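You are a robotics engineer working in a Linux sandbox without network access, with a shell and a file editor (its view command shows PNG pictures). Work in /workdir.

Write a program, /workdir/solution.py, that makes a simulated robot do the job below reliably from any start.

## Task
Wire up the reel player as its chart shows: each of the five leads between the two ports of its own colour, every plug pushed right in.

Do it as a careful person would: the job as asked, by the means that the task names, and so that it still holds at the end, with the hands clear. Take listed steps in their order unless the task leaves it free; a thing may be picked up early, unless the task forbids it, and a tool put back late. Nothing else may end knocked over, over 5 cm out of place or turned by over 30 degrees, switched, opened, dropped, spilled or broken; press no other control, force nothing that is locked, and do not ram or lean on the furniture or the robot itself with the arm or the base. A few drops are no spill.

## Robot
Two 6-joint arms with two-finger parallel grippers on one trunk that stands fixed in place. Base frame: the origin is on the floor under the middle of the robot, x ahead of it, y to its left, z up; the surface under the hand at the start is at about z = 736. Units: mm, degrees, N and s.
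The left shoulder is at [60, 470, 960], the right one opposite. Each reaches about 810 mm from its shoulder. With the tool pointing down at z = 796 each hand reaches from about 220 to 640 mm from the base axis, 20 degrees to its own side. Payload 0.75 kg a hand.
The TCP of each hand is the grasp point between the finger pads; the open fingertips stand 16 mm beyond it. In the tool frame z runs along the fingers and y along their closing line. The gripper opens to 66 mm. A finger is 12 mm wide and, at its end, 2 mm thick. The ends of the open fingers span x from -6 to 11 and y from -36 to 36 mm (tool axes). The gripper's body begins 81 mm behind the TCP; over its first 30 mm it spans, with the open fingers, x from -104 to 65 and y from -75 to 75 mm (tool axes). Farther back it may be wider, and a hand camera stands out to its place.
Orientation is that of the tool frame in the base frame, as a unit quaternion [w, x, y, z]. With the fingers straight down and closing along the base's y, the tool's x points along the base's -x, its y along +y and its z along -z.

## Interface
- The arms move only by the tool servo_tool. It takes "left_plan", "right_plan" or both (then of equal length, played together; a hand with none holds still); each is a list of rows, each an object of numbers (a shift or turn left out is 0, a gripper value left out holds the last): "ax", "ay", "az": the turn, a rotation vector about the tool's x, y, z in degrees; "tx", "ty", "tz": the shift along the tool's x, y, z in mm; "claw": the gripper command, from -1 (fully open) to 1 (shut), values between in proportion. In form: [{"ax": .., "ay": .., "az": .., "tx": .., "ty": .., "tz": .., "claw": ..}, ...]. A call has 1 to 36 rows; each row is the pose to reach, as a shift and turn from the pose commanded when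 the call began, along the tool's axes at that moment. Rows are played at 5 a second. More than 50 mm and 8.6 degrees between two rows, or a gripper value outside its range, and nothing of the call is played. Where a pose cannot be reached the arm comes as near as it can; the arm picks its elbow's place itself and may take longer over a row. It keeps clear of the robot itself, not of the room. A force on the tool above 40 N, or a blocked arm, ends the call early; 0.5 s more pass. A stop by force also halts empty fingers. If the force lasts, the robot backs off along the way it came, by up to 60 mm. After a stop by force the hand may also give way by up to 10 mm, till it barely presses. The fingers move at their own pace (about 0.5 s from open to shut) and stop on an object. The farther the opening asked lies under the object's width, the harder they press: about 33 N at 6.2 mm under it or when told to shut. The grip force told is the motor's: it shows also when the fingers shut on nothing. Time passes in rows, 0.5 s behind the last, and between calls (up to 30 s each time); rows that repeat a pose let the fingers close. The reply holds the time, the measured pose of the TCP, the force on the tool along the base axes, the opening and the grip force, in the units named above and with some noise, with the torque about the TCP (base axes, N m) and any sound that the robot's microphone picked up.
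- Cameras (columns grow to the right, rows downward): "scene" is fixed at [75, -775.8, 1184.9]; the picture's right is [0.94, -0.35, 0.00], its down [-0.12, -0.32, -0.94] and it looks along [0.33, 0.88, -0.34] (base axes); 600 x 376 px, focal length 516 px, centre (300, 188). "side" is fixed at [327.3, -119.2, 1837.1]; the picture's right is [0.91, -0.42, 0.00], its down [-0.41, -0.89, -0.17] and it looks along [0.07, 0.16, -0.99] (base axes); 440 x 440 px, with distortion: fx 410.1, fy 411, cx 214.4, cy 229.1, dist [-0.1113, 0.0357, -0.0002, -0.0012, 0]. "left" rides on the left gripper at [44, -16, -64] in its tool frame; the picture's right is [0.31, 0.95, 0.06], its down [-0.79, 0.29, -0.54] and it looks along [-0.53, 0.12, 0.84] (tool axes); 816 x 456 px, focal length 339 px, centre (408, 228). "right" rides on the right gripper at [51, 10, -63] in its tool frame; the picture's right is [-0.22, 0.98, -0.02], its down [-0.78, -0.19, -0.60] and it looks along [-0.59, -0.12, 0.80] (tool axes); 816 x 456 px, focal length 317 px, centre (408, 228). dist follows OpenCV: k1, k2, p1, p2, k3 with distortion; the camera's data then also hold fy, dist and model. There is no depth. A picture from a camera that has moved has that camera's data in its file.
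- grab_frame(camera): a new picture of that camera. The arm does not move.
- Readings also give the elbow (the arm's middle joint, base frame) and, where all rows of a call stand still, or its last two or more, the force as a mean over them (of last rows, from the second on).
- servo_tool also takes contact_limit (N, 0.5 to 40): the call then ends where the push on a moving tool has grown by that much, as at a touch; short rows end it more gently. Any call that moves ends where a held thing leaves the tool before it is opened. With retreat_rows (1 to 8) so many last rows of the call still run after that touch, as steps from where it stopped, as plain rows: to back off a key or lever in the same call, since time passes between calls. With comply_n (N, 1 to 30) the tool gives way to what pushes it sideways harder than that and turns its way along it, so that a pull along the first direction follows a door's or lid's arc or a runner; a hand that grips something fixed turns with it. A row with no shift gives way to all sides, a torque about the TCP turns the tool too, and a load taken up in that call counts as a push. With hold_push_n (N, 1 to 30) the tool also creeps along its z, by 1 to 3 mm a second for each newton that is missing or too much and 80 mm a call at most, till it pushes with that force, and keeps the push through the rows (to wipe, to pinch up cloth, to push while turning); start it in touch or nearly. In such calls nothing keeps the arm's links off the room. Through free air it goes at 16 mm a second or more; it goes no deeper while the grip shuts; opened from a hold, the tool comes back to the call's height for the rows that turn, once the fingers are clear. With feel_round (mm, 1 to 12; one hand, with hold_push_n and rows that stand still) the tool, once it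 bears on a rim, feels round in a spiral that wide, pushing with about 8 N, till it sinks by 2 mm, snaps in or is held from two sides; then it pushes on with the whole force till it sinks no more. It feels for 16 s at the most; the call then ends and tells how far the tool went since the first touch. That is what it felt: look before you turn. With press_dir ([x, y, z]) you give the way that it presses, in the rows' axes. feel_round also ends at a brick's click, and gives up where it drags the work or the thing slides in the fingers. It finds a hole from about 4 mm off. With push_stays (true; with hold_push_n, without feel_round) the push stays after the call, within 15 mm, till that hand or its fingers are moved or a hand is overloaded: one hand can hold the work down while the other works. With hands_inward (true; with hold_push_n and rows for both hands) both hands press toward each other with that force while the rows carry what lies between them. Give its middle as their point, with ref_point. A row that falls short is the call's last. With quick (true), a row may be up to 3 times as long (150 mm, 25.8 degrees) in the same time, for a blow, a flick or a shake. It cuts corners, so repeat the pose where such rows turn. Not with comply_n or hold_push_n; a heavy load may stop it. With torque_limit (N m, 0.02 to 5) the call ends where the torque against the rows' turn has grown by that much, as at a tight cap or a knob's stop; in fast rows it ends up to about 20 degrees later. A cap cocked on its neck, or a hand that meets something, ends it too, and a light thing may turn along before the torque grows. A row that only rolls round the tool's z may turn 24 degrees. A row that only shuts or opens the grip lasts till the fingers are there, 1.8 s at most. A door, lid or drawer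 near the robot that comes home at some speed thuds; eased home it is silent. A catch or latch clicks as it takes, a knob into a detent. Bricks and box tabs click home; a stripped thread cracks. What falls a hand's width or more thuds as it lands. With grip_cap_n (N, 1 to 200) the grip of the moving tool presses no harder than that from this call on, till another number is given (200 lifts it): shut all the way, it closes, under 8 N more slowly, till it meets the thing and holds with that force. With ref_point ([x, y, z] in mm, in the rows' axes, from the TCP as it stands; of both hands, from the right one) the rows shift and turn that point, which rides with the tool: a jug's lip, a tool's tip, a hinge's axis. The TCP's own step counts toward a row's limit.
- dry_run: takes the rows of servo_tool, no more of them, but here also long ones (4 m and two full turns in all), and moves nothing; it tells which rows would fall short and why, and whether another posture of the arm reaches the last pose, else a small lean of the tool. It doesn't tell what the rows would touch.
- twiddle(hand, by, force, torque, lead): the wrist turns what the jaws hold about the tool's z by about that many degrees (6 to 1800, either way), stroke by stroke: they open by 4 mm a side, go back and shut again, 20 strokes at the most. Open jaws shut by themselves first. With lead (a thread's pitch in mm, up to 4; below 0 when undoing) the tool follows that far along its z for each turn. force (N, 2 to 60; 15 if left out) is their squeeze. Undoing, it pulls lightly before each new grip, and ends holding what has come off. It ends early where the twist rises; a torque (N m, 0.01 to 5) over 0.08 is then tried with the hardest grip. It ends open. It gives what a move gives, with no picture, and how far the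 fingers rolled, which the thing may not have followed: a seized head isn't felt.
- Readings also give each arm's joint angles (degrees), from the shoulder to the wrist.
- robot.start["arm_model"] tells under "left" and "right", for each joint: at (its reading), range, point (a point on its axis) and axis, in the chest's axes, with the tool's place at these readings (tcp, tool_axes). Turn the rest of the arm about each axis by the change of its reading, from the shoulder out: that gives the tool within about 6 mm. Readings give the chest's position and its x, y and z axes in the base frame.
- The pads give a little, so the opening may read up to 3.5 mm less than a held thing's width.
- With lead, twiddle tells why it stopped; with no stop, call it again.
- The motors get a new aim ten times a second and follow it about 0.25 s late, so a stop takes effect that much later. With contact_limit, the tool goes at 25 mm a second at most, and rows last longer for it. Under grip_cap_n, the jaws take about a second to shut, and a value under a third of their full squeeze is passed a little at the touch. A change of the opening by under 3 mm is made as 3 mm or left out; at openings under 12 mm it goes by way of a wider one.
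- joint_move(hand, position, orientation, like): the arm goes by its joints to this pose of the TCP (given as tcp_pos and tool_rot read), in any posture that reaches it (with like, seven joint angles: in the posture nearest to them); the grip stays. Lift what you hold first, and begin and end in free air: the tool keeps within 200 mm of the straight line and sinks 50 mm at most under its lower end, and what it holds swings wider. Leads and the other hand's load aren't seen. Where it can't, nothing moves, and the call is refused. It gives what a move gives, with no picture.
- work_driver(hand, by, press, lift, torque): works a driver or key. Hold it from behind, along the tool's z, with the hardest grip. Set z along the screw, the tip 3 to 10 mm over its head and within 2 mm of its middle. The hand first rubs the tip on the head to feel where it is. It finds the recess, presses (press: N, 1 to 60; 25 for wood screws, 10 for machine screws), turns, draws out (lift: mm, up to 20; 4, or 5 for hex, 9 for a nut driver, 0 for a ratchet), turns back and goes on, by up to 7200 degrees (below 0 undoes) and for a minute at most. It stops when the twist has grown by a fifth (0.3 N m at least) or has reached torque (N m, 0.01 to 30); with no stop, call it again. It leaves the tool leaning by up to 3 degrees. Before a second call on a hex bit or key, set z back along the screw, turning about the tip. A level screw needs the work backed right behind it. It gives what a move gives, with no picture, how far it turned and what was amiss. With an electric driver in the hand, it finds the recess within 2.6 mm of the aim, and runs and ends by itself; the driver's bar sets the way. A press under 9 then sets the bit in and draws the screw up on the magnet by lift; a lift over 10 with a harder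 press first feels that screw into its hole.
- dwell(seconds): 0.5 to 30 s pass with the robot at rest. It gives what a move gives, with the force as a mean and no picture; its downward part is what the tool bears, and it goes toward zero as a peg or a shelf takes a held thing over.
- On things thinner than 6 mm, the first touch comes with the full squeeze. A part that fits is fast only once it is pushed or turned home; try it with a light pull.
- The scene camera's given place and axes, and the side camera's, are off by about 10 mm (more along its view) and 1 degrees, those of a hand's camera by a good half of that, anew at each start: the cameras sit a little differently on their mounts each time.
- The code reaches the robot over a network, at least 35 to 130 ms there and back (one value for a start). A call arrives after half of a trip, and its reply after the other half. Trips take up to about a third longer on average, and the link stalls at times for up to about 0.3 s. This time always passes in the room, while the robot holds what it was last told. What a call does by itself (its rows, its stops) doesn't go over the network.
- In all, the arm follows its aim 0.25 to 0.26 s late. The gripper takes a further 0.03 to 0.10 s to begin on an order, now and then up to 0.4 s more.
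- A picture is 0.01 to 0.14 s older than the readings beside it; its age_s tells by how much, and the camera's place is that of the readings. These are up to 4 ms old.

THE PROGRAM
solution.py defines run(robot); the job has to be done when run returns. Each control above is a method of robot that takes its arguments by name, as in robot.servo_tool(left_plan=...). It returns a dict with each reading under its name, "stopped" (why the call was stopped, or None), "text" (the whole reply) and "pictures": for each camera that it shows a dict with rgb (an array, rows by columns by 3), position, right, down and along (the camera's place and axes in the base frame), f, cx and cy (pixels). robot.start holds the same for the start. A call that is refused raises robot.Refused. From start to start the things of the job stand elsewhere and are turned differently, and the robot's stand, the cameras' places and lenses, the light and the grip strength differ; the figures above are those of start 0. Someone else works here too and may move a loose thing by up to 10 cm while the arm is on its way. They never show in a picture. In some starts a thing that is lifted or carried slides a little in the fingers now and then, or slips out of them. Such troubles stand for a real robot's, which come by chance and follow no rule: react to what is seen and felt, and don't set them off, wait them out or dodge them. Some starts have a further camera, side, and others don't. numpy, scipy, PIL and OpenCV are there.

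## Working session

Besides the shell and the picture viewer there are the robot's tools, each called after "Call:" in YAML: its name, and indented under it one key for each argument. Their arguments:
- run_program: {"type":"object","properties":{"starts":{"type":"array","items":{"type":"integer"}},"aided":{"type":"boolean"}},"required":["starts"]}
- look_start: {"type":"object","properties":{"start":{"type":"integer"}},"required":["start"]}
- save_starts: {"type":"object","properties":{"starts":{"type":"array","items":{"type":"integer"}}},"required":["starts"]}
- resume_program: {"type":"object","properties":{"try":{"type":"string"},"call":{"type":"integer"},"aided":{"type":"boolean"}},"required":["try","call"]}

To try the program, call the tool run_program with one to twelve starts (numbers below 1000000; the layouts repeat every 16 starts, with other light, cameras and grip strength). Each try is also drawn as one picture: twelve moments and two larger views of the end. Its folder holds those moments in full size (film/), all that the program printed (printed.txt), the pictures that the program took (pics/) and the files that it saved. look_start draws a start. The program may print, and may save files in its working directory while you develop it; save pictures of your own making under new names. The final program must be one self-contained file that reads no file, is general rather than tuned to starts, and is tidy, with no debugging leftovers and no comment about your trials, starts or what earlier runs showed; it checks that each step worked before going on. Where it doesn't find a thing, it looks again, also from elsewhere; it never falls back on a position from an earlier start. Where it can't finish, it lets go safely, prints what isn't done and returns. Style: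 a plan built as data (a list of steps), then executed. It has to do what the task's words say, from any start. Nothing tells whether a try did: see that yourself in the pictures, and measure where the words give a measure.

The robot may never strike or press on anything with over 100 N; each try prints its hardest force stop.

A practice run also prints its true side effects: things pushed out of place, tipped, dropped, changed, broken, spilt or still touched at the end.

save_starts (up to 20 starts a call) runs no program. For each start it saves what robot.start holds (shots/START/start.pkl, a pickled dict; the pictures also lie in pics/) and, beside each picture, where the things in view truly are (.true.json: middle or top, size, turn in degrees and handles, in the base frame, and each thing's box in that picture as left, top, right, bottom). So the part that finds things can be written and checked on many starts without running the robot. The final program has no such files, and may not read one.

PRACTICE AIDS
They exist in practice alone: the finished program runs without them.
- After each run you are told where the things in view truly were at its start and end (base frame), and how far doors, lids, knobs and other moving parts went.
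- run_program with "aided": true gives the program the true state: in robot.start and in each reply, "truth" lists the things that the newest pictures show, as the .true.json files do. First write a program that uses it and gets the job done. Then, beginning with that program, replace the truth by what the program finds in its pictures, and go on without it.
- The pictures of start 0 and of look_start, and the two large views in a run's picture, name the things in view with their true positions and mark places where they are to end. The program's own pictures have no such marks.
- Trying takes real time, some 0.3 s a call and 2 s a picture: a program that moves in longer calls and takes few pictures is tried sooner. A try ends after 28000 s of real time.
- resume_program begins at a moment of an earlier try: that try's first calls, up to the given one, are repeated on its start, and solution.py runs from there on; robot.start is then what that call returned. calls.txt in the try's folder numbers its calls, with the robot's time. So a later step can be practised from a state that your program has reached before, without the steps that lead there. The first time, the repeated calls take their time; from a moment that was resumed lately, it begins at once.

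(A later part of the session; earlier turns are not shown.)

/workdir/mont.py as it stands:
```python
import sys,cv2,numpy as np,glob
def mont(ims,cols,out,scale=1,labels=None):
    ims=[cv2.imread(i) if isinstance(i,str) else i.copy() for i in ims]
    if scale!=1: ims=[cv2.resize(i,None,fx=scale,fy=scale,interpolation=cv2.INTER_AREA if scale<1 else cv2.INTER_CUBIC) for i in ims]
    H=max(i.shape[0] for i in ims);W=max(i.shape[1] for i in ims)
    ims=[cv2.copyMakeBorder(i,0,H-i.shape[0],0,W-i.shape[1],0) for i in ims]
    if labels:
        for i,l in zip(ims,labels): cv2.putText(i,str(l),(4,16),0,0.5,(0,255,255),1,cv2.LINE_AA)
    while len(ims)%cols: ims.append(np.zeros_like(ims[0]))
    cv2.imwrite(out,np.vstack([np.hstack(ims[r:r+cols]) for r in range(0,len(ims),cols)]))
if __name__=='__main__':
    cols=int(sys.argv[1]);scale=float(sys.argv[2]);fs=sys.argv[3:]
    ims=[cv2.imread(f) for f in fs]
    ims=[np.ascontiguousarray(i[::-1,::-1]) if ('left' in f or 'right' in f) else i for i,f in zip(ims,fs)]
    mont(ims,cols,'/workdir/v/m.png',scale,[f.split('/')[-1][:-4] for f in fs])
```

```bash
cd /workdir && cat src/70_job*
```

```text
# ---------------------------------------------------------------- the job

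# Poses of the left hand, mirrored for the right one: x, y, z, yaw, pitch, roll.
PARKED = (330, 330, 1000)
FINGER_LOOKOUTS = ((340, 150, 830), (320, 60, 850), (330, 240, 850))
PORT_LOOKOUTS = (
    (350, 260, 930, 10, 15, 0), (380, 250, 890, -30, 25, -15), (370, 170, 900, 25, 35, 15),
    (400, 110, 880, 20, 40, -20), (370, 130, 960, -5, 5, 0), (400, 60, 880, -30, 35, 15),
    (400, 0, 880, -10, 45, 0), (420, 120, 850, 0, 45, 0), (420, 270, 860, 10, 25, 10))
# The same, in the frame of the outermost port that is known so far.
END_LOOKOUTS = (
    (-115, 0, 90, 0, 25, 0), (-125, 15, 105, 20, 30, 10), (-120, 20, 95, 35, 30, -10), (-140, 35, 110, 25, 25, 0))
# Looks at the table: how far before the row, how far along it from its right end, yaw, height.
SURVEY = tuple((200 if k % 2 else 120, part, 0, 190) for k, part in enumerate(np.linspace(0.92, 0.04, 8)))
SEARCH = SURVEY + tuple((out, part, yaw, 160) for out, yaw in ((60, 25), (170, -25)) for part in np.linspace(0, 0.9, 5))
CABLE_LOOKS = ((-10, 55), (-55, 0), (-10, -55))  # shifts from a cable, in the row's axes
DRAG_HOLDS = (15, 50, 90)  # how far behind a plug
BOTTOMED, LATCHED = 0.5, 2.5  # a plug that stands out by less is right in, or at least past its click
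ENOUGH_PUSHES, MOST_PUSHES = 3, 5  # on a plug that gives no click


class Job:
    def __init__(self, robot):
        self.arms = [Arm(robot, name) for name in ("left", "right")]
        self.arms[0].twin, self.arms[1].twin = self.arms[::-1]
        self.hands, self.bench = [], None
        self.loose = {colour: [] for colour in COLOURS}  # where plugs were last seen lying
        self.mirages = []  # where a closer look showed no plug
        self.table_views = []
        self.port = None  # the port that is being worked on
        self.checked = set()  # ports whose plugs have been seen right in since a lead was last handled

    def clear_hands(self, but=None):
        for arm in self.arms:
            if arm is not but and distance(arm.tool, arm.mirrored(*PARKED)) > 30:
                for hand in self.hands:
                    if hand.arm is arm:
                        hand.rise()
                arm.travel(arm.mirrored(*PARKED), FULL_OPENING)

    def use(self, hand):
        self.clear_hands(but=hand.arm)
        return hand

    def look_from(self, arm, stand, frame=pose()):
        self.clear_hands(but=arm)
        arm.travel(frame @ arm.mirrored(*stand), FULL_OPENING)
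        return arm.look()

    def find_fingers(self, arm):
        for stand in FINGER_LOOKOUTS:
            views = [self.look_from(arm, stand)]
            for opening in (44, 22, 12):
                arm.set_fingers(opening)
                views.append(arm.look())
            mount = locate_camera(views, arm.told_mount)
            if mount is not None:
                arm.mount = mount
                return
        raise Setback("the fingers don't show in the pictures")

    def follow_row(self, arm, sightings):
        """Adds sightings of the outermost port on this arm's side, and looks past it till no further one shows."""
        last = None
        while len(ports := gather_ports(sightings)) > 2:
            x, y, _ = ports[0].frame[:3, 3] - ports[-1].frame[:3, 3]
            end = ports[::arm.side][0].frame @ pose(yaw=np.degrees(np.arctan2(-x, y)))
            if last is not None and arm.side * within(last, end[:3, 3])[1] < 50:
                break
            for stand in END_LOOKOUTS:
                if arm.ease(end @ arm.mirrored(*stand)) > 0:
                    sightings += sight_ports(self.look_from(arm, stand, end))
            last = end

    def find_ports(self):
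        sightings = []
        for arm in self.arms[::-1]:
            views = [self.look_from(arm, stand) for stand in PORT_LOOKOUTS]
            arm.tint = colour_cast(views)
            sightings += [seen for view in views for seen in sight_ports(view)]
        for arm in self.arms:
            self.follow_row(arm, sightings)
        ports = gather_ports(sightings)
        if len(ports) < 2 * len(COLOURS):
            raise Setback("not all ports were seen")
        if not calibrate(self.arms, ports):
            raise Setback("the sightings of the ports don't agree")
        self.bench = Bench(ports)
        self.hands = [Hand(arm, self.bench) for arm in self.arms]
        dbg('cal', [len(p.sightings) for p in ports], self.bench.scale, six(ports[4].frame)) #DBG
        REC.note(cal=[(a.correction, a.mount, a.tint) for a in self.arms], ports=[(p.colour, p.frame) for p in ports], scale=self.bench.scale) #DBG

    def look_over(self, place, yaw=0, height=190):
        """A picture of the table round a place, by the hand on that side."""
        hand = self.use(self.hands[int(place[1] < 0)])
        view = hand.look_at(pose(place, angles(self.bench.row)[0] + yaw), 5, height)
        self.table_views.append(view)
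        return view

    def table_place(self, out, part):
        return carry(self.bench.row, (-out, self.bench.right + part * (self.bench.left - self.bench.right), 0))

    def find_plugs(self):
        views = [self.look_over(self.table_place(out, part), *how) for out, part, *how in SURVEY]
        for colour in COLOURS:
            matches = distinct([match for view in views for match in self.bench.loose_plugs(view, colour)])
            self.loose[colour] = [match.frame for match in matches if self.bench.kinds[colour].believes(match)][:2]
            dbg(colour, brief(self.bench, matches)) #DBG

    def nearest_first(self, frames, port):
        """Plugs of one lead, first the one that lies on this port's side."""
        toward = port.frame[:3, 3] - self.bench.mate(port).frame[:3, 3]
        return sorted(frames, key=lambda frame: -frame[:3, 3] @ toward)

    def plug_for(self, port):
        """Where the loose plug for this port was last seen, in a list that is empty if there is none."""
        return [] if port.taken else self.nearest_first(self.loose[port.colour], port)[:1]

    def spot_plug(self, port, expected):
        """Looks over the table, first where it is expected, till the loose plug for this port shows; else None."""
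        known = self.nearest_first(self.loose[port.colour], port)
        looks = [(self.table_place(out, part), *how) for out, part, *how in SEARCH]
        looks = [(carry(expected, BODY),)] + sorted(looks, key=lambda look: distance(pose(look[0]), expected))
        kind, wanted = self.bench.kinds[port.colour], 1 if self.bench.mate(port).taken else 2
        matches, self.table_views = [], []

        def near(match, frames, reach):
            return any(distance(match.frame, frame) < reach for frame in frames)

        for look in looks:
            with contextlib.suppress(Setback):
                matches = distinct(matches + self.bench.loose_plugs(self.look_over(*look), port.colour, known))
            dbg(' spot', brief(self.bench, matches)) #DBG
            sure = [match for match in matches
                    if (kind.believes(match) or near(match, [expected], 6)) and not near(match, self.mirages, 8)]
            if len(sure) >= wanted or any(near(match, [expected], 20) for match in sure):
                break
        if not matches:
            return None
        matches = sorted(sure or matches, key=lambda match: (
            near(match, self.mirages, 8), distance(match.frame, expected) / 1000 - match.support))
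        frames = self.nearest_first([match.frame for match in matches[:wanted]], port)
        frames += [frame for frame in known[::-1] if distance(frame, frames[0]) > 30]
        self.loose[port.colour] = frames[:wanted]
        return next(match for match in matches if match.frame is frames[0])

    def find_plug(self, port):
        """Where the loose plug for this port is now. A second picture tells whether it rests on other leads."""
        expected, *_ = *self.plug_for(port), port.frame @ pose((-100, 0, -35))
        match = self.spot_plug(port, expected)
        if match is None:
            self.drag_out(expected, port)
            raise Setback("no loose plug is to be seen")
        kind, row, place = self.bench.kinds[port.colour], self.bench.row, carry(match.frame, BODY)
        side = np.sign((place - match.views[0].camera[:3, 3]) @ row[:3, 1])
        views = [match.views[0], self.look_over(place + row[:3, :3] @ [-5, 65 * side, 0])]
        flat, lifted = kind.fit(views, match.frame, (2, 1.5, 1.5, 12, 3, 4)), raised_plug(views, kind, match.frame)
        dbg(' second', '%.2f %.2f %.2f' % (match.support, flat.support, lifted.support), six(between(row, lifted.frame))) #DBG
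        return face_up(lifted.frame if lifted.support > max(flat.support + 0.1, 0.55) else match.frame)

    def measure_plug(self, grip, frame, port):
        """A close look at a loose plug. One that points away from the row may be hooked round another lead."""
        exact = self.use(grip.hand).measure_plug(grip.kind, frame, grip.pitch)
        if exact is None:
            self.mirages.append(frame)
            port.misses += 1
            port.awkward = port.misses % 2 == 0
            raise Setback("the plug is not where it was seen")
        port.awkward = exact[:3, 0] @ port.frame[:3, 0] < -0.4 and port.drags < 2
        return exact

    def grips(self, colour, hands=None, pitches=range(10, 51, 5), places=BODY_GRIPS, leans=LEANS):
        kind = self.bench.kinds[colour]
        choices = itertools.product(hands or self.hands, pitches, places, leans if kind.round else [0])
        return [Grip(hand, kind, pitch, along, -hand.arm.side * lean) for hand, pitch, along, lean in choices]

    def best_grip(self, colour, *frames, port=None, **choices):
        return max(self.grips(colour, **choices), key=lambda grip: grip.merit(*frames, port=port))

    def spot_for(self, grip, port, near):
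        """A free place on the table that this grip reaches, if possible one from which the plug can go to its port."""
        rated = [(onward.merit(port=port), onward) for onward in self.grips(port.colour, places=BODY_GRIPS[:1])]
        good = [onward for merit, onward in rated if merit > max(merit for merit, _ in rated) - 12]
        spots = []
        for spot in self.bench.free_spots(self.table_views, port.colour, near):
            if len(spots) < 80 and grip.comfort(spot) > 2:
                if any(onward.comfort(spot @ pose(yaw=-15), spot @ pose(yaw=15)) > 8 for onward in good):
                    return spot
                spots.append(spot)
        if not spots:
            raise Setback("there is no place to lay the plug down")
        return min(spots, key=lambda spot: distance(spot, port.frame))

    def pick_up(self, grip, frame, port):
        """Lifts a loose plug. If another lead comes with it, it is put down, to be taken in another way."""
        hand, toward = grip.hand, np.sign(within(level(frame), port.frame[:3, 3])[1])
        port.awkward = True
        hand.part_cables(grip, frame, -toward if port.snags % 2 else toward)
        hand.take(grip, frame)
        port.awkward = False
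        hand.lift()
        if not hand.measure_hold():
            port.snags += 1
            if port.snags % 4:
                port.awkward = port.snags % 4 == 2
                self.put_down(hand, port)
                raise Setback("another lead came up with the plug")

    def put_down(self, hand, port):
        self.loose[port.colour][:1] = [hand.spot_below()]
        hand.put_down()

    def ways_to_drag(self, frame, port):
        """The merit, grip, start and end of each pull on the cable of a plug. Further pulls take hold elsewhere."""
        bench, wanted = self.bench, DRAG_HOLDS[port.drags % len(DRAG_HOLDS)]
        grips = self.grips(port.colour, pitches=(-10, 5, 20), places=[CABLE_GRIP], leans=[0])
        for hold, way, crowded in cable_holds(self.table_views[-5:], bench.kinds[port.colour], frame, bench.row):
            haul = pose(bench.haul(frame, hold))
            for grip, turn in itertools.product(grips, (180, 0)) if bench.is_open(haul @ hold) else ():
                start = raised(hold, grip.kind.height / 2 - min(hold[2, 3] - bench.table + 2, 13)) @ pose(yaw=turn)
                if (comfort := grip.comfort(start, haul @ start)) > 2:
                    room = grip.hand.clearance(grip.tool(start), grip.opening)
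                    merit = 2 * min(comfort, 10) + min(room, 15) - 60 * crowded - abs(way - wanted) / 4
                    yield merit, grip, start, haul @ start

    def drag_out(self, frame, port):
        """Draws a plug that the fingers can't get at into the open by its cable."""
        row = self.bench.row
        for shift in CABLE_LOOKS:
            with contextlib.suppress(Setback):
                self.look_over(carry(level(frame), (-60, 0, 0)) + row[:3, :2] @ shift)
        options = list(self.ways_to_drag(frame, port))
        REC.note(drag=(port.colour, frame)) #DBG
        port.drags += 1
        if not options:
            raise Setback("neither the plug nor its cable can be reached")
        _, grip, start, end = max(options, key=lambda option: option[0])
        dbg(' RELAY drag', grip.hand.arm.name, grip.pitch, within(row, frame[:3, 3])[:2], six(between(row, start))[:4], six(between(row, end))[:2]) #DBG
        self.use(grip.hand).drag(grip, start, end)
        self.loose[port.colour][:1] = [pose(0.8 * (end[:3, 3] - start[:3, 3])) @ frame]

    def shift_plug(self, frame, port):
        """Lays a plug that is hard to take, in the way or too far from its port down in a better place."""
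        on_edge = abs(self.bench.kinds[port.colour].tipped(frame)) > ON_EDGE  # only an upright hand can tip it over
        choices = dict(pitches=(-10, 0, 5) if on_edge else range(-20, 51, 10), leans=[0])
        grip = self.best_grip(port.colour, frame, **choices)
        if not port.awkward and grip.comfort(frame) > 8:
            halfway = pose((frame[:3, 3] + carry(port.frame, (-140, 0, -35))) / 2)
            self.look_over(halfway[:3, 3])
            frame = self.measure_plug(grip, frame, port)
            grip = self.best_grip(port.colour, frame, hands=[grip.hand], **choices)
        if port.awkward or grip.comfort(frame) <= 8:
            port.awkward = False
            self.drag_out(frame, port)
            return
        spot = self.spot_for(grip, port, halfway)
        dbg(' RELAY', grip.hand.arm.name, grip.pitch, grip.along, '%.0f' % grip.comfort(frame), six(between(self.bench.row, spot))[:2]) #DBG
        self.pick_up(grip, frame, port)
        grip.hand.carry_over(grip.tool(spot))
        self.put_down(grip.hand, port)

    def make_room(self, port):
        """Moves the loose plugs away that a plug in this port would shut in."""
        for other in self.bench.ports:
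            if other is not port and any(self.bench.buries(port, frame) for frame in self.plug_for(other)):
                self.port = other
                self.checked.clear()
                if self.bench.buries(port, frame := self.find_plug(other)):
                    self.shift_plug(frame, other)

    def plug_in(self, port):
        for _ in range(3):
            frame = self.find_plug(port)
            grip = self.best_grip(port.colour, frame, port=port)
            if grip.comfort(frame, port=port) > 4 and not port.awkward:
                hand = self.use(grip.hand)
                socket = hand.measure_port(port, grip.pitch)
                frame = self.measure_plug(grip, frame, port)
                grip = self.best_grip(port.colour, frame, port=port, hands=[hand])
                if grip.comfort(frame, port=port) > 0 and abs(grip.kind.tipped(frame)) < ON_EDGE and not port.awkward:
                    break
            self.shift_plug(frame, port)
        else:
            raise Setback("the plug can't be brought within reach")
        dbg(' grip', hand.arm.name, grip.pitch, grip.along, grip.lean, '%.0f %.0f' % (grip.comfort(frame, port=port), grip.merit(frame, port=port))) #DBG
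        self.pick_up(grip, frame, port)
        hand.check_hold(socket)
        hand.carry_over(hand.holding(socket @ pose((-grip.kind.tip - 25, 0, 0))))
        hand.measure_hold()
        port.pressed, port.pushes = False, 0
        self.push_in(hand, port, socket)
        del self.loose[port.colour][0]

    def push_in(self, hand, port, socket):
        port.taken = False
        port.pressed |= hand.insert(socket, PUSHES[1:2] if port.pressed else PUSHES)
        port.taken = True
        port.pushes += 1
        hand.let_go()

    def inspect(self, grip, port):
        """The frames of this port and of the plug that sticks in it."""
        kind, hand = grip.kind, self.use(grip.hand)
        views, sightings = hand.look_at_port(port, min(grip.pitch, 25))
        if sightings:
            port.taken = False
            raise Setback("the plug has come out")
        socket = frame_behind_plug(port, views, [-kind.edge_image(view) for view in views], self.bench.scale)
        guesses = (pose(), pose((-kind.tip / 2, 0, 0)), pose(pitch=12) @ pose((-kind.tip, 0, 0)))
        roll = 20 if kind.round else 2
        matches = [kind.fit(views, socket @ guess, (2, slack, slack, roll, 1 + 3 * slack, 1 + 3 * slack))
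                   for guess, slack in zip(guesses, (0.1, 0.1, 2.0))]
        match = max(matches, key=lambda match: match.support - 0.1 * (match is matches[-1]))
        dbg(' seated', port.colour, hand.arm.name, six(between(socket, match.frame)), '%.2f %.2f' % (match.support, match.visible), within(port.frame, socket[:3, 3])) #DBG
        if match.support < 0.3:
            raise Setback("neither the port nor a plug in it is to be seen")
        return socket, match.frame

    def connect(self, port):
        """Sees to it that a plug is right in this port."""
        if port in self.checked:
            return
        self.port = port
        if not port.taken:
            self.checked.clear()
            self.plug_in(port)
        grip = self.best_grip(port.colour, port=port)
        for _ in range(MOST_PUSHES):
            socket, frame = self.inspect(grip, port)
            gap = -within(socket, frame[:3, 3])[0]
            port.pressed = gap < LATCHED and (port.pressed or gap < BOTTOMED or port.pushes > ENOUGH_PUSHES)
            if port.pressed and gap < BOTTOMED + 0.3 * port.pushes:
                self.checked.add(port)
                return
            self.checked -= {other for other in self.checked if distance(other.frame, port.frame) < 60}
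            grip.hand.arm.travel(grip.tool(frame, grip.lean, up=22), grip.opening)
            grip.hand.take(grip, frame, grip.lean)
            self.push_in(grip.hand, port, socket)
        raise Setback("the plug does not go right in")

    def recover(self):
        """Empties the hands: a plug is left in its port if it sticks there, else it is laid on the table."""
        for hand in self.hands:
            with contextlib.suppress(Setback):
                if hand.held is not None:
                    depth, *across = hand.tip(self.port.frame)
                    self.port.taken = depth > ENTERED and np.linalg.norm(across) < 5
                    if not self.port.taken:
                        self.set_aside(hand, self.port)
            with contextlib.suppress(Setback):
                if hand.grip:
                    hand.let_go()

    def set_aside(self, hand, port):
        with contextlib.suppress(Setback):
            if hand.holds_something():
                hand.lift()
                hand.carry_over(hand.grip.tool(self.spot_for(hand.grip, port, hand.arm.tool)))
        self.loose[port.colour][:1] = [hand.spot_below()]
        if hand.holds_something():
            hand.put_down()

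    def order(self):
        """The ports in an order in which a plugged lead covers few loose plugs and does not cross itself.
        Flat plugs come early, before other cables can tip them over."""
        plugs = {port: self.plug_for(port) for port in self.bench.ports}

        def hindrance(port):
            shade = 1.5 * self.bench.kinds[port.colour].round
            shade += sum(self.bench.shadow(port, frame) + 2 * self.bench.buries(port, frame)
                         for other in plugs if other is not port for frame in plugs[other])
            for frame in plugs[port]:
                way = within(port.frame, frame[:3, 3])[1]
                shade += abs(way) / 1000
                for other in plugs.get(self.bench.mate(port), ()):
                    shade += 3 * (0 < within(port.frame, other[:3, 3])[1] / way < 1)
            return shade

        ports = []
        while plugs:
            ports.append(min(plugs, key=hindrance))
            del plugs[ports[-1]]
        return ports


# ---------------------------------------------------------------- the plan


@dataclass
class Step:
    title: str
    action: object
    arguments: tuple = ()
    tries: int = 2
    needed: bool = True


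def survey_plan(job):
    return [*(Step(f"steady the {arm.name} arm", arm.rest) for arm in job.arms),
            *(Step(f"find the {arm.name} fingers", job.find_fingers, (arm,)) for arm in job.arms),
            Step("find the ports", job.find_ports)]


def wiring_plan(job):
    """Each port is connected, and then all are gone over till none has needed a hand."""
    def name(port):
        return f"port {job.bench.ports.index(port) + 1} from the left"

    def connect(port):
        return Step(f"plug the {port.colour} lead into {name(port)}", job.connect, (port,), tries=3)

    plan = []
    for port in job.order():
        plan += [Step(f"make room under {name(port)}", job.make_room, (port,), needed=False), connect(port)]
    return plan + [connect(port) for port in 3 * job.bench.ports]


def execute(plan, job):
    """Runs the steps, each again after a setback; gives the reason for each one that is not done."""
    undone = {}
    for step in plan:
        for _ in range(step.tries):
            if step.needed and not any(a in job.checked for a in step.arguments): dbg('STEP', *[job.bench.ports.index(a) if isinstance(a, Port) else '' for a in step.arguments], step.title[:18]) #DBG
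            if job.bench: REC.note(taken=[p.taken for p in job.bench.ports], loose=job.loose) #DBG
            try:
                step.action(*step.arguments)
                undone.pop(step.title, None)
                break
            except Setback as setback:
                dbg('SETBACK', setback) #DBG
                if step.needed:
                    undone[step.title] = str(setback)
                job.recover()
    return undone


def run(robot):
    robot = Rec(robot) #DBG
    job = Job(robot)
    undone = execute(survey_plan(job), job)
    if job.bench:
        execute([Step("find the plugs", job.find_plugs, needed=False)], job)
        undone |= execute(wiring_plan(job), job)
    else:
        undone["plug in the five leads"] = "the ports were not found"
    undone |= execute([Step("clear the hands", job.clear_hands)], job)
    for title, reason in undone.items():
        print(f"Not done: {title} ({reason})")
```

```bash
cd /workdir && ./lq 030_start121 1345 2450 | grep -v " spot \| second " | cut -c1-180 | head -120; grep -v "^\[" runs/030_start121/printed.txt | tail -5 | cut -c1-300; ./lg 030_start121 2360 2450 | grep seated
```

```text
[1352] STEP 1 plug the yellow le
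[1360] STEP 2 plug the white lea
[1366] STEP 3 plug the yellow le
[1379]  shut 20.5 -0.6 [-2.0 0.0 -3.7 0.0 0.6 0.0]
[1387]  PRESS yellow left 35 push 26 [-0.6 -0.0 -0.2] False
[1397] STEP 4 plug the blue lead
[1403] STEP 5 plug the green lea
[1412] SETBACK the plug has come out
[1412] STEP 5 plug the green lea
[1439]  lies [-66.5 -34.3 5.8 34.9 -1.4 1.9]
[1439]  grip right 25 -13 18 17 -14
[1451]  shut 11.0 -0.8 [-1.5 0.0 -3.3 -0.0 -0.9 17.3]
[1456]  held [-0.1 -0.2 -3.7 -0.1 -0.3 18.1] 0.73 0.77 
[1465]  held [-0.9 -0.1 -3.3 -0.0 0.0 14.6] 0.74 0.74 
[1468]  held [-0.8 -0.0 -3.2 0.1 -0.2 13.5] 0.78 0.78 
[1475]  held [-1.0 0.0 -3.1 0.1 -0.4 13.3] 0.78 0.78 
[1484]  PRESS green right 25 push 11.0 [1.0 0.2 -1.4] True
[1494] STEP 6 plug the red lead 
[1500] STEP 7 plug the blue lead
[1506] STEP 8 plug the green lea
[1524]  RELAY drag right 20 [-24.7 -47.5] [-72.7 -46.1 3.9 -0.9] [-127.7 -44.8]
[1532]  shut 3.8 -8.0 [-2.0 0.0 -2.2 0.0 -0.4 -0.4]
[1559]  RELAY drag right -10 [-28.2 -45.5] [-111.8 -72.9 18.3 -117.1] [-158.6 -108.7]
[1565]  shut 3.0 -8.8 [0.2 0.0 0.6 0.0 0.4 -0.1]
[1568]  STOPPED stopped in row 4 (right hand): the force on the tool passed its limit at 40 N (the reading
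[1593]  RELAY drag right -10 [-30.5 -37.0] [-110.4 -109.8 20.7 95.1] [-154.9 -161.1]
[1599]  shut 1.5 -10.3 [1.2 0.0 2.9 0.0 0.3 -0.1]
[1609] SETBACK the plug can't be brought within reach
[1609] STEP 8 plug the green lea
[1626]  RELAY drag right 5 [-27.1 -47.6] [-112.5 -78.4 19.8 54.3] [-160.4 -111.5]
[1634]  shut 3.0 -8.8 [-2.3 0.0 -1.0 0.0 -0.3 -0.2]
[1637]  STOPPED stopped in row 4 (right hand): the force on the tool passed its limit at 40 N (the reading
[1662]  RELAY drag right 5 [-24.2 -48.7] [-101.4 -76.2 17.2 47.3] [-152.2 -106.5]
[1668]  shut 2.7 -9.1 [0.1 0.0 1.5 -0.0 -0.1 -0.2]
[1671]  STOPPED stopped in row 4 (right hand): the force on the tool passed its limit at 40 N (the reading
[1696]  RELAY drag right -10 [-28.7 -41.3] [-114.3 -108.9 20.1 100.0] [-160.6 -160.3]
[1704]  shut 1.5 -10.3 [-1.2 0.0 -2.1 -0.0 -0.3 0.4]
[1714] SETBACK the plug can't be brought within reach
[1714] STEP 8 plug the green lea
[1740]  lies [-27.9 -57.9 5.5 2.2 -1.9 16.5]
[1740]  grip right 30 -21 0 6 -13
[1749] SETBACK something keeps the fingers from the plug
[1752] STEP 9 plug the red lead 
[1760] STEP 0 plug the white lea
[1769] STEP 1 plug the yellow le
[1777] STEP 2 plug the white lea
[1783] STEP 3 plug the yellow le
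[1789] STEP 4 plug the blue lead
[1795] STEP 5 plug the green lea
[1809]  shut 11.4 -0.4 [0.3 0.0 1.7 -0.0 2.4 -8.3]
[1816]  PRESS green right 40 push 21 [-1.0 -0.2 -0.1] False
[1825]  STOPPED stopped in row 1 (right hand): the force on the tool passed its limit at 40 N (the reading
[1834]  STOPPED stopped in row 1 (right hand): the force on the tool passed its limit at 40 N (the reading
[1845] STEP 6 plug the red lead 
[1856]  shut 9.9 -2.5 [0.3 0.0 0.3 0.0 0.4 23.9]
[1863]  STOPPED stopped in row 1 (right hand): the force on the tool passed its limit at 40 N (the reading
[1874] STEP 7 plug the blue lead
[1880] STEP 8 plug the green lea
[1898]  RELAY drag right 5 [-24.2 -54.2] [-103.4 -75.0 16.7 44.8] [-154.2 -102.3]
[1904]  shut 2.7 -9.1 [-0.4 0.0 0.0 0.0 -0.2 -0.1]
[1907]  STOPPED stopped in row 4 (right hand): the force on the tool passed its limit at 40 N (the reading
[1932]  RELAY drag right 5 [-27.4 -48.4] [-103.3 -79.3 20.5 45.3] [-151.0 -109.8]
[1938]  shut 2.7 -9.1 [1.0 0.0 2.5 -0.0 0.2 0.1]
[1941]  STOPPED stopped in row 4 (right hand): the force on the tool passed its limit at 40 N (the reading
[1966]  RELAY drag right -10 [-28.8 -48.1] [-114.4 -111.1 19.0 103.3] [-160.6 -162.7]
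[1972]  shut 1.9 -9.9 [1.4 0.0 1.5 0.0 -0.1 0.0]
[1982] SETBACK the plug can't be brought within reach
[1982] STEP 8 plug the green lea
[1999]  RELAY drag right 20 [-28.5 -56.6] [-69.4 -59.9 3.9 5.2] [-124.2 -64.6]
[2007]  shut 4.9 -6.9 [-1.4 0.0 -2.1 0.0 0.1 -0.2]
[2041]  lies [-37.6 -66.0 6.1 1.7 -1.2 -1.8]
[2041]  grip right 30 -13 0 14 -2
[2050] SETBACK something keeps the fingers from the plug
[2053] STEP 8 plug the green lea
[2069]  RELAY drag right -10 [-32.8 -64.2] [-106.5 -68.3 14.3 -142.6] [-158.1 -87.4]
[2076]  shut 3.0 -8.8 [0.5 0.0 0.5 0.0 -0.0 0.1]
[2079]  STOPPED stopped in row 4 (right hand): the force on the tool passed its limit at 40 N (the reading
[2112]  lies [-35.0 -77.2 6.4 -6.4 -3.1 -3.1]
[2112]  grip right 30 -21 0 4 -15
[2121] SETBACK something keeps the fingers from the plug
[2124] STEP 9 plug the red lead 
[2132] STEP 0 plug the white lea
[2141] STEP 1 plug the yellow le
[2149] STEP 2 plug the white lea
[2155] STEP 3 plug the yellow le
[2161] STEP 4 plug the blue lead
[2167] STEP 5 plug the green lea
[2181]  shut 11.8 0.0 [-1.4 0.0 -1.5 0.0 0.8 -7.1]
[2185]  STOPPED stopped in row 1 (right hand): the force on the tool passed its limit at 40 N (the reading
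[2196] STEP 6 plug the red lead 
[2202] STEP 7 plug the blue lead
[2208] STEP 8 plug the green lea
[2224]  RELAY drag right -10 [-24.6 -70.3] [-114.0 -109.3 19.8 106.9] [-164.4 -159.3]
[2230]  shut 1.5 -10.3 [0.2 0.0 2.0 -0.0 0.0 -0.0]
[2255]  RELAY drag right 20 [-33.1 -90.1] [-70.7 -83.8 3.9 -9.0] [-124.9 -75.0]
[2260] SETBACK something keeps the fingers from the plug
[2263] STEP 8 plug the green lea
[2279]  RELAY drag right 5 [-29.3 -88.4] [-110.1 -79.5 18.9 44.8] [-162.0 -97.7]
[2285]  shut 1.5 -10.3 [1.2 0.0 2.8 0.0 0.0 -0.2]
[2288]  STOPPED stopped in row 4 (right hand): the force on the tool passed its limit at 40 N (the reading
[2311]  RELAY drag right -10 [-30.1 -89.7] [-112.6 -116.8 17.1 103.9] [-157.5 -164.9]
[2318]  shut 2.3 -9.5 [2.0 0.0 2.5 0.0 0.1 0.2]
[2321]  STOPPED stopped in row 4 (right hand): the force on the tool passed its limit at 40 N (the reading
[2344]  RELAY drag right 20 [-29.9 -99.7] [-68.5 -86.8 3.9 -14.9] [-121.2 -71.0]
[2352]  shut 6.1 -5.7 [-6.2 0.0 -6.1 0.0 -0.9 -0.8]
[2361] SETBACK the plug can't be brought within reach
[2361] STEP 8 plug the green lea
[2385]  lies [-37.4 -78.2 5.6 -5.4 0.8 15.7]
[2385]  grip right 40 -21 0 3 -21
[2397]  shut 11.4 -0.4 [-4.2 0.0 -1.6 0.0 0.2 15.7]
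[2402]  held [-1.6 -0.6 2.1 -2.1 5.5 13.5] 0.53 0.59 
[2409]  held [-1.1 -0.4 1.9 -1.7 4.6 10.8] 0.76 0.77 
[2412]  held [-0.9 -0.5 2.1 -1.8 5.2 9.2] 0.76 0.76 
[2424]  PRESS green right 40 push 18.0 [-1.7 -0.2 1.8] True
[2434] STEP 9 plug the red lead 
[2440] STEP clear the hands
[2434 3736s]  seated green right [0.2 0.0 -0.3 -1.9 -1.0 5.5] 0.86 1.00 [-0.4 -0.0 0.4]
[2440 3743s]  seated red right [-0.1 0.1 -0.0 -0.5 0.5 2.6] 0.90 1.00 [0.2 0.0 -0.0]
```

```bash
cd /workdir && cat show2.py; ls runs/030_start121 runs/030_start121/film; ls runs/030_start121/pics | tail -30 | tr '\n' ' '
```

```text
"""show2.py cols scale RUN:n,n,... RUN:n,..."""
import sys,cv2,numpy as np
from kin import load
from mont import mont
ims=[];L=[];sc=float(sys.argv[2])
for a in sys.argv[3:]:
    r,ns=a.split(':');F={};n=0
    for name,kw,o in load('runs/'+r):
        n+=name not in('note','start')
        if name=='grab_frame': F[n]=o['file']
    for x in ns.split(','):
        k=max(k for k in F if k<=int(x));i=cv2.imread(F[k]);hand='left' in F[k] or 'right' in F[k]
        if hand: i=i[::-1,::-1]
        if hand and sc<0: i=i[:400,208:608]
        ims.append(np.ascontiguousarray((255*(i/255)**.8).astype('u1')));L.append(r[9:]+':'+str(k))
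mont(ims,int(sys.argv[1]),'v/m.png',abs(sc),L)
runs/030_start121:
calls.txt
dbg.txt
film
film.png
log.pkl
pics
printed.txt
solution.py

runs/030_start121/film:
00_0s.png
01_81s.png
02_174s.png
03_384s.png
04_721s.png
05_994s.png
06_1226s.png
07_1681s.png
08_2301s.png
09_2834s.png
10_3309s.png
11_3748s.png
900_left.json 900_left.png 905_left.json 905_left.png 908_left.json 908_left.png 911_left.json 911_left.png 922_left.json 922_left.png 928_left.json 928_left.png 937_left.json 937_left.png 940_left.json 940_left.png 961_left.json 961_left.png 964_left.json 964_left.png 968_left.json 968_left.png 986_left.json 986_left.png 989_left.json 989_left.png 994_right.json 994_right.png 997_right.json 997_right.png 
```

```bash
cd /workdir && OPENBLAS_NUM_THREADS=1 python3 show2.py 3 0.6 030_start121:125,128,131,211,293,936,939,984,1012,1015,1030,1034
```

```text
(no output)
```

View /workdir/v/m.png

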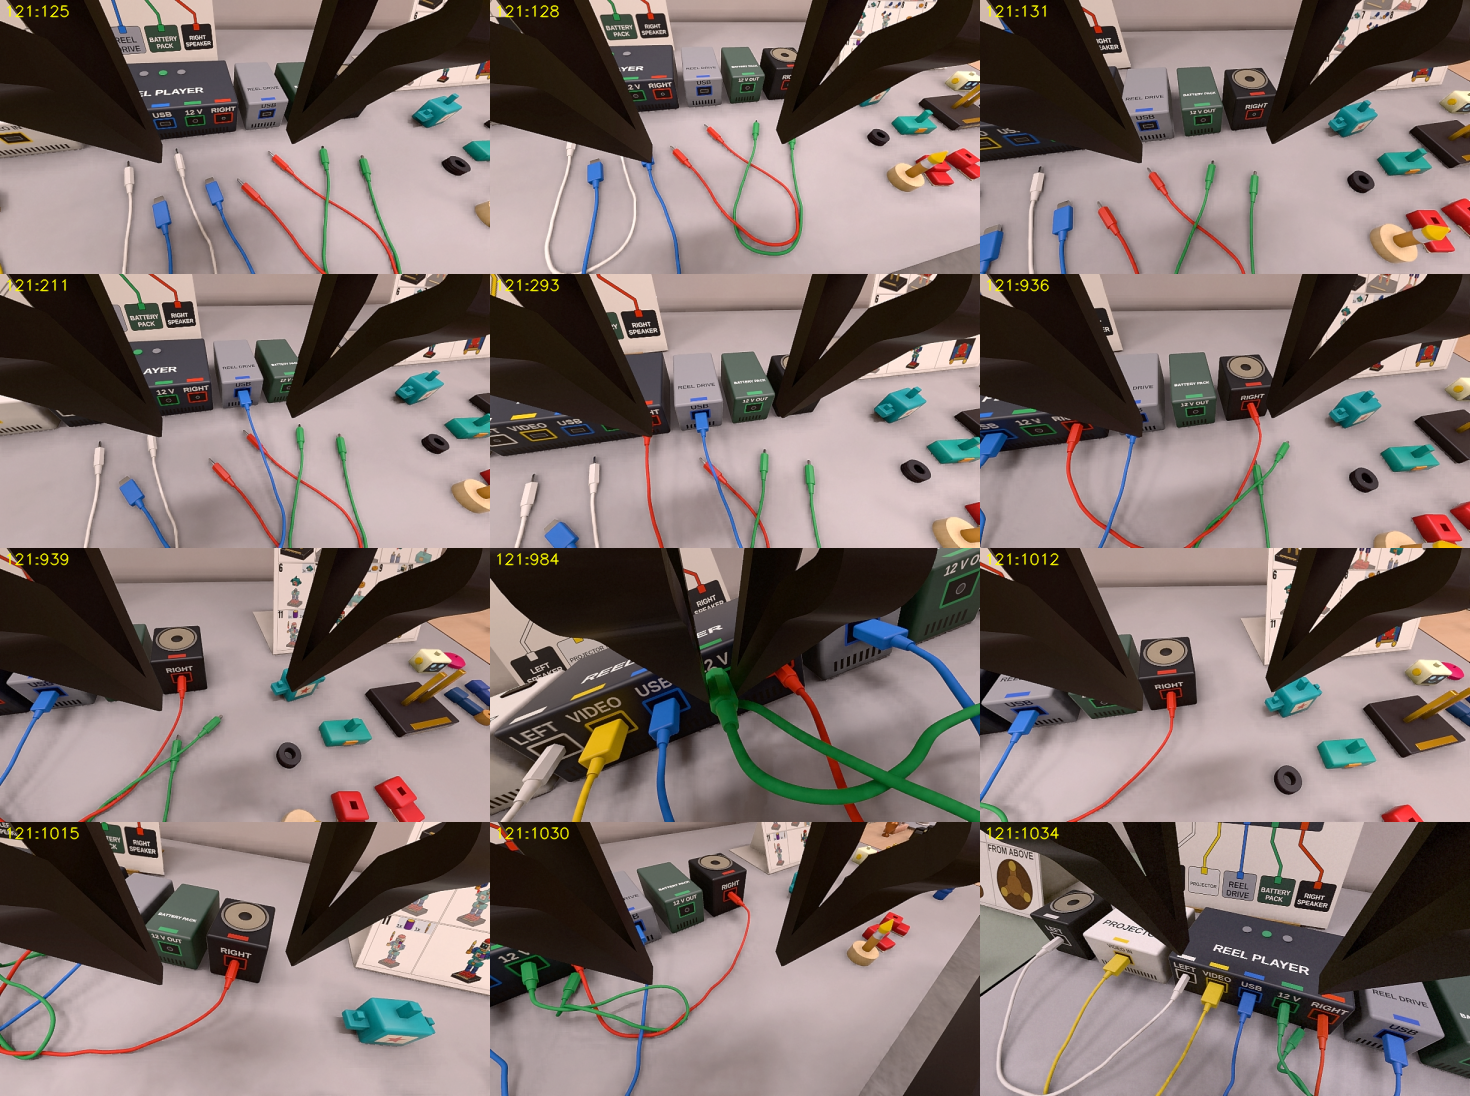

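```bash
cd /workdir && ./lq 030_start122 100 1700 | grep -v " held \| shut " | cut -c1-170 | head -150
```

```text
[108] misfit [0.2 0.2 0.1 0.1 0.1 0.2 0.2 0.3 0.2 0.2] 1.810496712715398
[108] cal [9, 10, 9, 9, 6, 8, 8, 8, 6, 7] 0.9890121523088237 [529.9 -29.6 773.8 -4.1 -0.0 0.0]
[134] white (-26 145 -8 | 0.89 1.00)
[134] yellow (-113 249 10 | 0.96 1.00) (-126 320 10 | 0.95 1.00) (-214 -480 82 | 0.59 0.60)
[134] blue (-129 -56 -17 | 0.91 1.00) (-107 14 -17 | 0.87 1.00)
[134] green (-78 -258 11 | 0.93 1.00) (-63 -328 12 | 0.93 1.00)
[134] red (-66 -203 -8 | 0.93 1.00) (-57 -131 -7 | 0.92 1.00)
[134] STEP 4 plug the blue lead
[137]  spot (-129 -57 -18 | 0.89 1.00) (-108 13 -17 | 0.88 1.00)
[140]  second 0.88 0.75 0.78 [-107.4 13.8 0.9 -14.9 -13.3 5.6]
[160]  lies [-108.6 13.3 4.1 -17.8 -1.2 -1.0]
[160]  grip right 45 -13 0 23 -11
[196]  PRESS blue right 45 push 18.0 [0.2 -0.6 -0.5] True
[206] STEP 3 plug the yellow le
[211]  spot (-113 249 10 | 0.94 1.00) (-126 321 11 | 0.93 1.00)
[214]  second 0.94 0.94 0.95 [-113.3 248.8 4.1 9.2 -2.9 -2.9]
[232]  lies [-113.4 249.1 5.1 10.0 -0.3 -0.5]
[232]  grip left 35 -13 0 13 -14
[275]  PRESS yellow left 35 push 21.0 [-0.3 -0.3 0.1] True
[285] STEP 1 plug the yellow le
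[289]  spot (-127 325 54 | 0.93 1.00)
[292]  second 0.93 0.92 0.92 [-126.4 324.4 2.1 53.6 -2.0 -3.5]
[310]  lies [-127.7 324.7 5.1 54.7 -0.6 1.0]
[310]  grip left 35 -13 0 15 -2
[351]  PRESS yellow left 35 push 22.0 [0.6 0.6 -0.1] True
[361] STEP 0 plug the white lea
[365]  spot (-26 146 -7 | 0.93 1.00)
[368]  second 0.93 0.87 0.87 [-26.5 145.7 5.2 -7.8 -0.9 -0.1]
[386]  lies [-25.7 145.8 3.9 -8.1 0.8 0.3]
[386]  grip left 20 -13 0 20 -2
[426]  PRESS white left 20 push 20 [-0.2 0.2 -0.4] False
[435]  PRESS white left 20 push 22.0 [1.3 0.3 -0.5] True
[445] STEP 2 plug the white lea
[449]  spot 
[452]  spot 
[455]  spot 
[458]  spot 
[462]  spot 
[466]  spot 
[470]  spot 
[473]  spot 
[476]  spot 
[480]  spot 
[483]  spot 
[486]  spot 
[490]  spot 
[493]  spot 
[496]  spot 
[499]  spot 
[502]  spot 
[505]  spot 
[508]  spot 
[518] SETBACK neither the plug nor its cable can be reached
[518] STEP 2 plug the white lea
[521]  spot 
[524]  spot 
[527]  spot 
[530]  spot 
[534]  spot 
[538]  spot 
[542]  spot 
[545]  spot 
[548]  spot 
[552]  spot 
[555]  spot 
[558]  spot 
[562]  spot 
[565]  spot 
[568]  spot 
[571]  spot 
[574]  spot 
[577]  spot 
[580]  spot 
[590] SETBACK neither the plug nor its cable can be reached
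[590] STEP 2 plug the white lea
[593]  spot 
[596]  spot 
[599]  spot 
[602]  spot 
[606]  spot 
[610]  spot 
[614]  spot 
[617]  spot 
[620]  spot 
[624]  spot 
[627]  spot (-44 242 150 | 0.57 1.00)
[630]  spot (-44 242 150 | 0.57 1.00)
[634]  spot (-44 242 150 | 0.57 1.00)
[637]  spot (-44 242 150 | 0.57 1.00)
[640]  spot (-44 242 150 | 0.57 1.00)
[643]  spot (-44 242 150 | 0.57 1.00)
[646]  spot (-44 242 150 | 0.57 1.00)
[649]  spot (-44 242 150 | 0.57 1.00)
[652]  spot (-44 242 150 | 0.57 1.00)
[656]  second 0.57 0.49 0.59 [-48.4 245.9 1.9 144.3 -14.4 -48.9]
[665] SETBACK neither the plug nor its cable can be reached
[665] STEP 5 plug the green lea
[669]  spot (-78 -258 11 | 0.96 1.00) (-63 -328 12 | 0.94 1.00)
[672]  second 0.96 0.88 0.89 [-77.3 -257.4 2.6 11.5 -4.8 -5.7]
[690]  lies [-77.7 -257.2 4.3 11.5 -2.2 -3.2]
[690]  grip right 10 -17 18 14 -21
[731]  PRESS green right 10 push 20.0 [0.6 -0.2 -0.5] True
[741] STEP 8 plug the green lea
[745]  spot (-72 -321 -61 | 0.94 1.00)
[748]  second 0.94 0.92 0.93 [-72.0 -320.6 3.9 -60.5 -2.9 14.9]
[766]  lies [-73.1 -320.1 4.6 -62.1 -2.3 -6.6]
[766]  grip right 20 -13 0 19 -2
[811]  PRESS green right 20 push 27.0 [1.3 -0.9 -1.1] True
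[821] STEP 9 plug the red lead 
[825]  spot (-56 -132 -8 | 0.94 1.00) (-66 -203 -8 | 0.93 1.00)
[828]  second 0.93 0.94 0.95 [-65.4 -203.0 2.5 -7.4 -3.8 -5.8]
[846]  lies [-66.1 -202.8 3.7 -7.9 -1.1 3.3]
[846]  grip right 15 -13 0 18 -1
[884]  PRESS red right 15 push 22 [-4.3 -0.3 -0.1] False
[894]  PRESS red right 15 push 25.0 [-1.6 -0.4 0.4] False
[904]  PRESS red right 15 push 25.0 [1.2 -0.3 0.4] True
[914] STEP 6 plug the red lead 
[918]  spot (13 -93 33 | 0.95 1.00)
[921]  second 0.95 0.94 0.96 [12.1 -93.6 5.4 31.6 -3.8 9.3]
[930]  RELAY drag right 5 [12.6 -93.2] [-48.4 -129.7 3.1 24.9] [-136.0 -155.4]
[950]  spot (-73 -120 30 | 0.94 1.00)
[953]  second 0.94 0.94 0.94 [-71.9 -120.1 2.5 28.9 -4.6 9.6]
[971]  lies [-71.6 -119.7 3.1 29.5 -1.9 3.7]
[971]  grip right 15 -13 0 18 -12
[1010]  PRESS red right 15 push 20 [-2.2 -0.6 -0.8] False
[1018]  PRESS red right 15 push 17.0 [1.3 -0.8 -1.0] True
[1028] STEP 7 plug the blue lead
[1032]  spot (-126 -61 -27 | 0.86 0.90)
[1035]  second 0.86 0.82 0.83 [-126.7 -60.0 2.1 -25.5 -8.4 10.3]
[1053]  lies [-128.2 -60.3 4.3 -28.1 -1.1 -0.3]
[1053]  grip right 35 -13 0 19 -1
[1148]  PRESS blue right 35 push 21.0 [-4.5 -0.1 -0.6] False
[1157]  PRESS blue right 35 push 26 [-1.6 -0.2 -0.3] True
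[1167] STEP 0 plug the white lea
[1176] STEP 1 plug the yellow le
[1184] STEP 2 plug the white lea
[1188]  spot (-45 242 151 | 0.56 0.83)
[1191]  second 0.56 0.47 0.47 [-45.0 243.1 3.2 148.1 -8.7 6.7]
[1200] SETBACK neither the plug nor its cable can be reached
[1200] STEP 2 plug the white lea
[1203]  spot 
[1206]  spot (-18 225 -37 | 0.84 0.64)
[1209]  second 0.84 0.80 0.80 [-17.3 224.4 4.5 -37.7 0.6 -59.4]
[1218] SETBACK neither the plug nor its cable can be reached
[1218] STEP 2 plug the white lea
[1221]  spot (-18 224 -38 | 0.88 0.61)
[1224]  second 0.88 0.75 0.76 [-16.6 224.1 3.8 -37.7 1.1 -59.8]
[1233]  RELAY drag left 20 [-18.0 224.5] [-45.5 242.8 10.2 -43.8] [-102.5 277.2]
[1254]  spot 
[1257]  spot 
```

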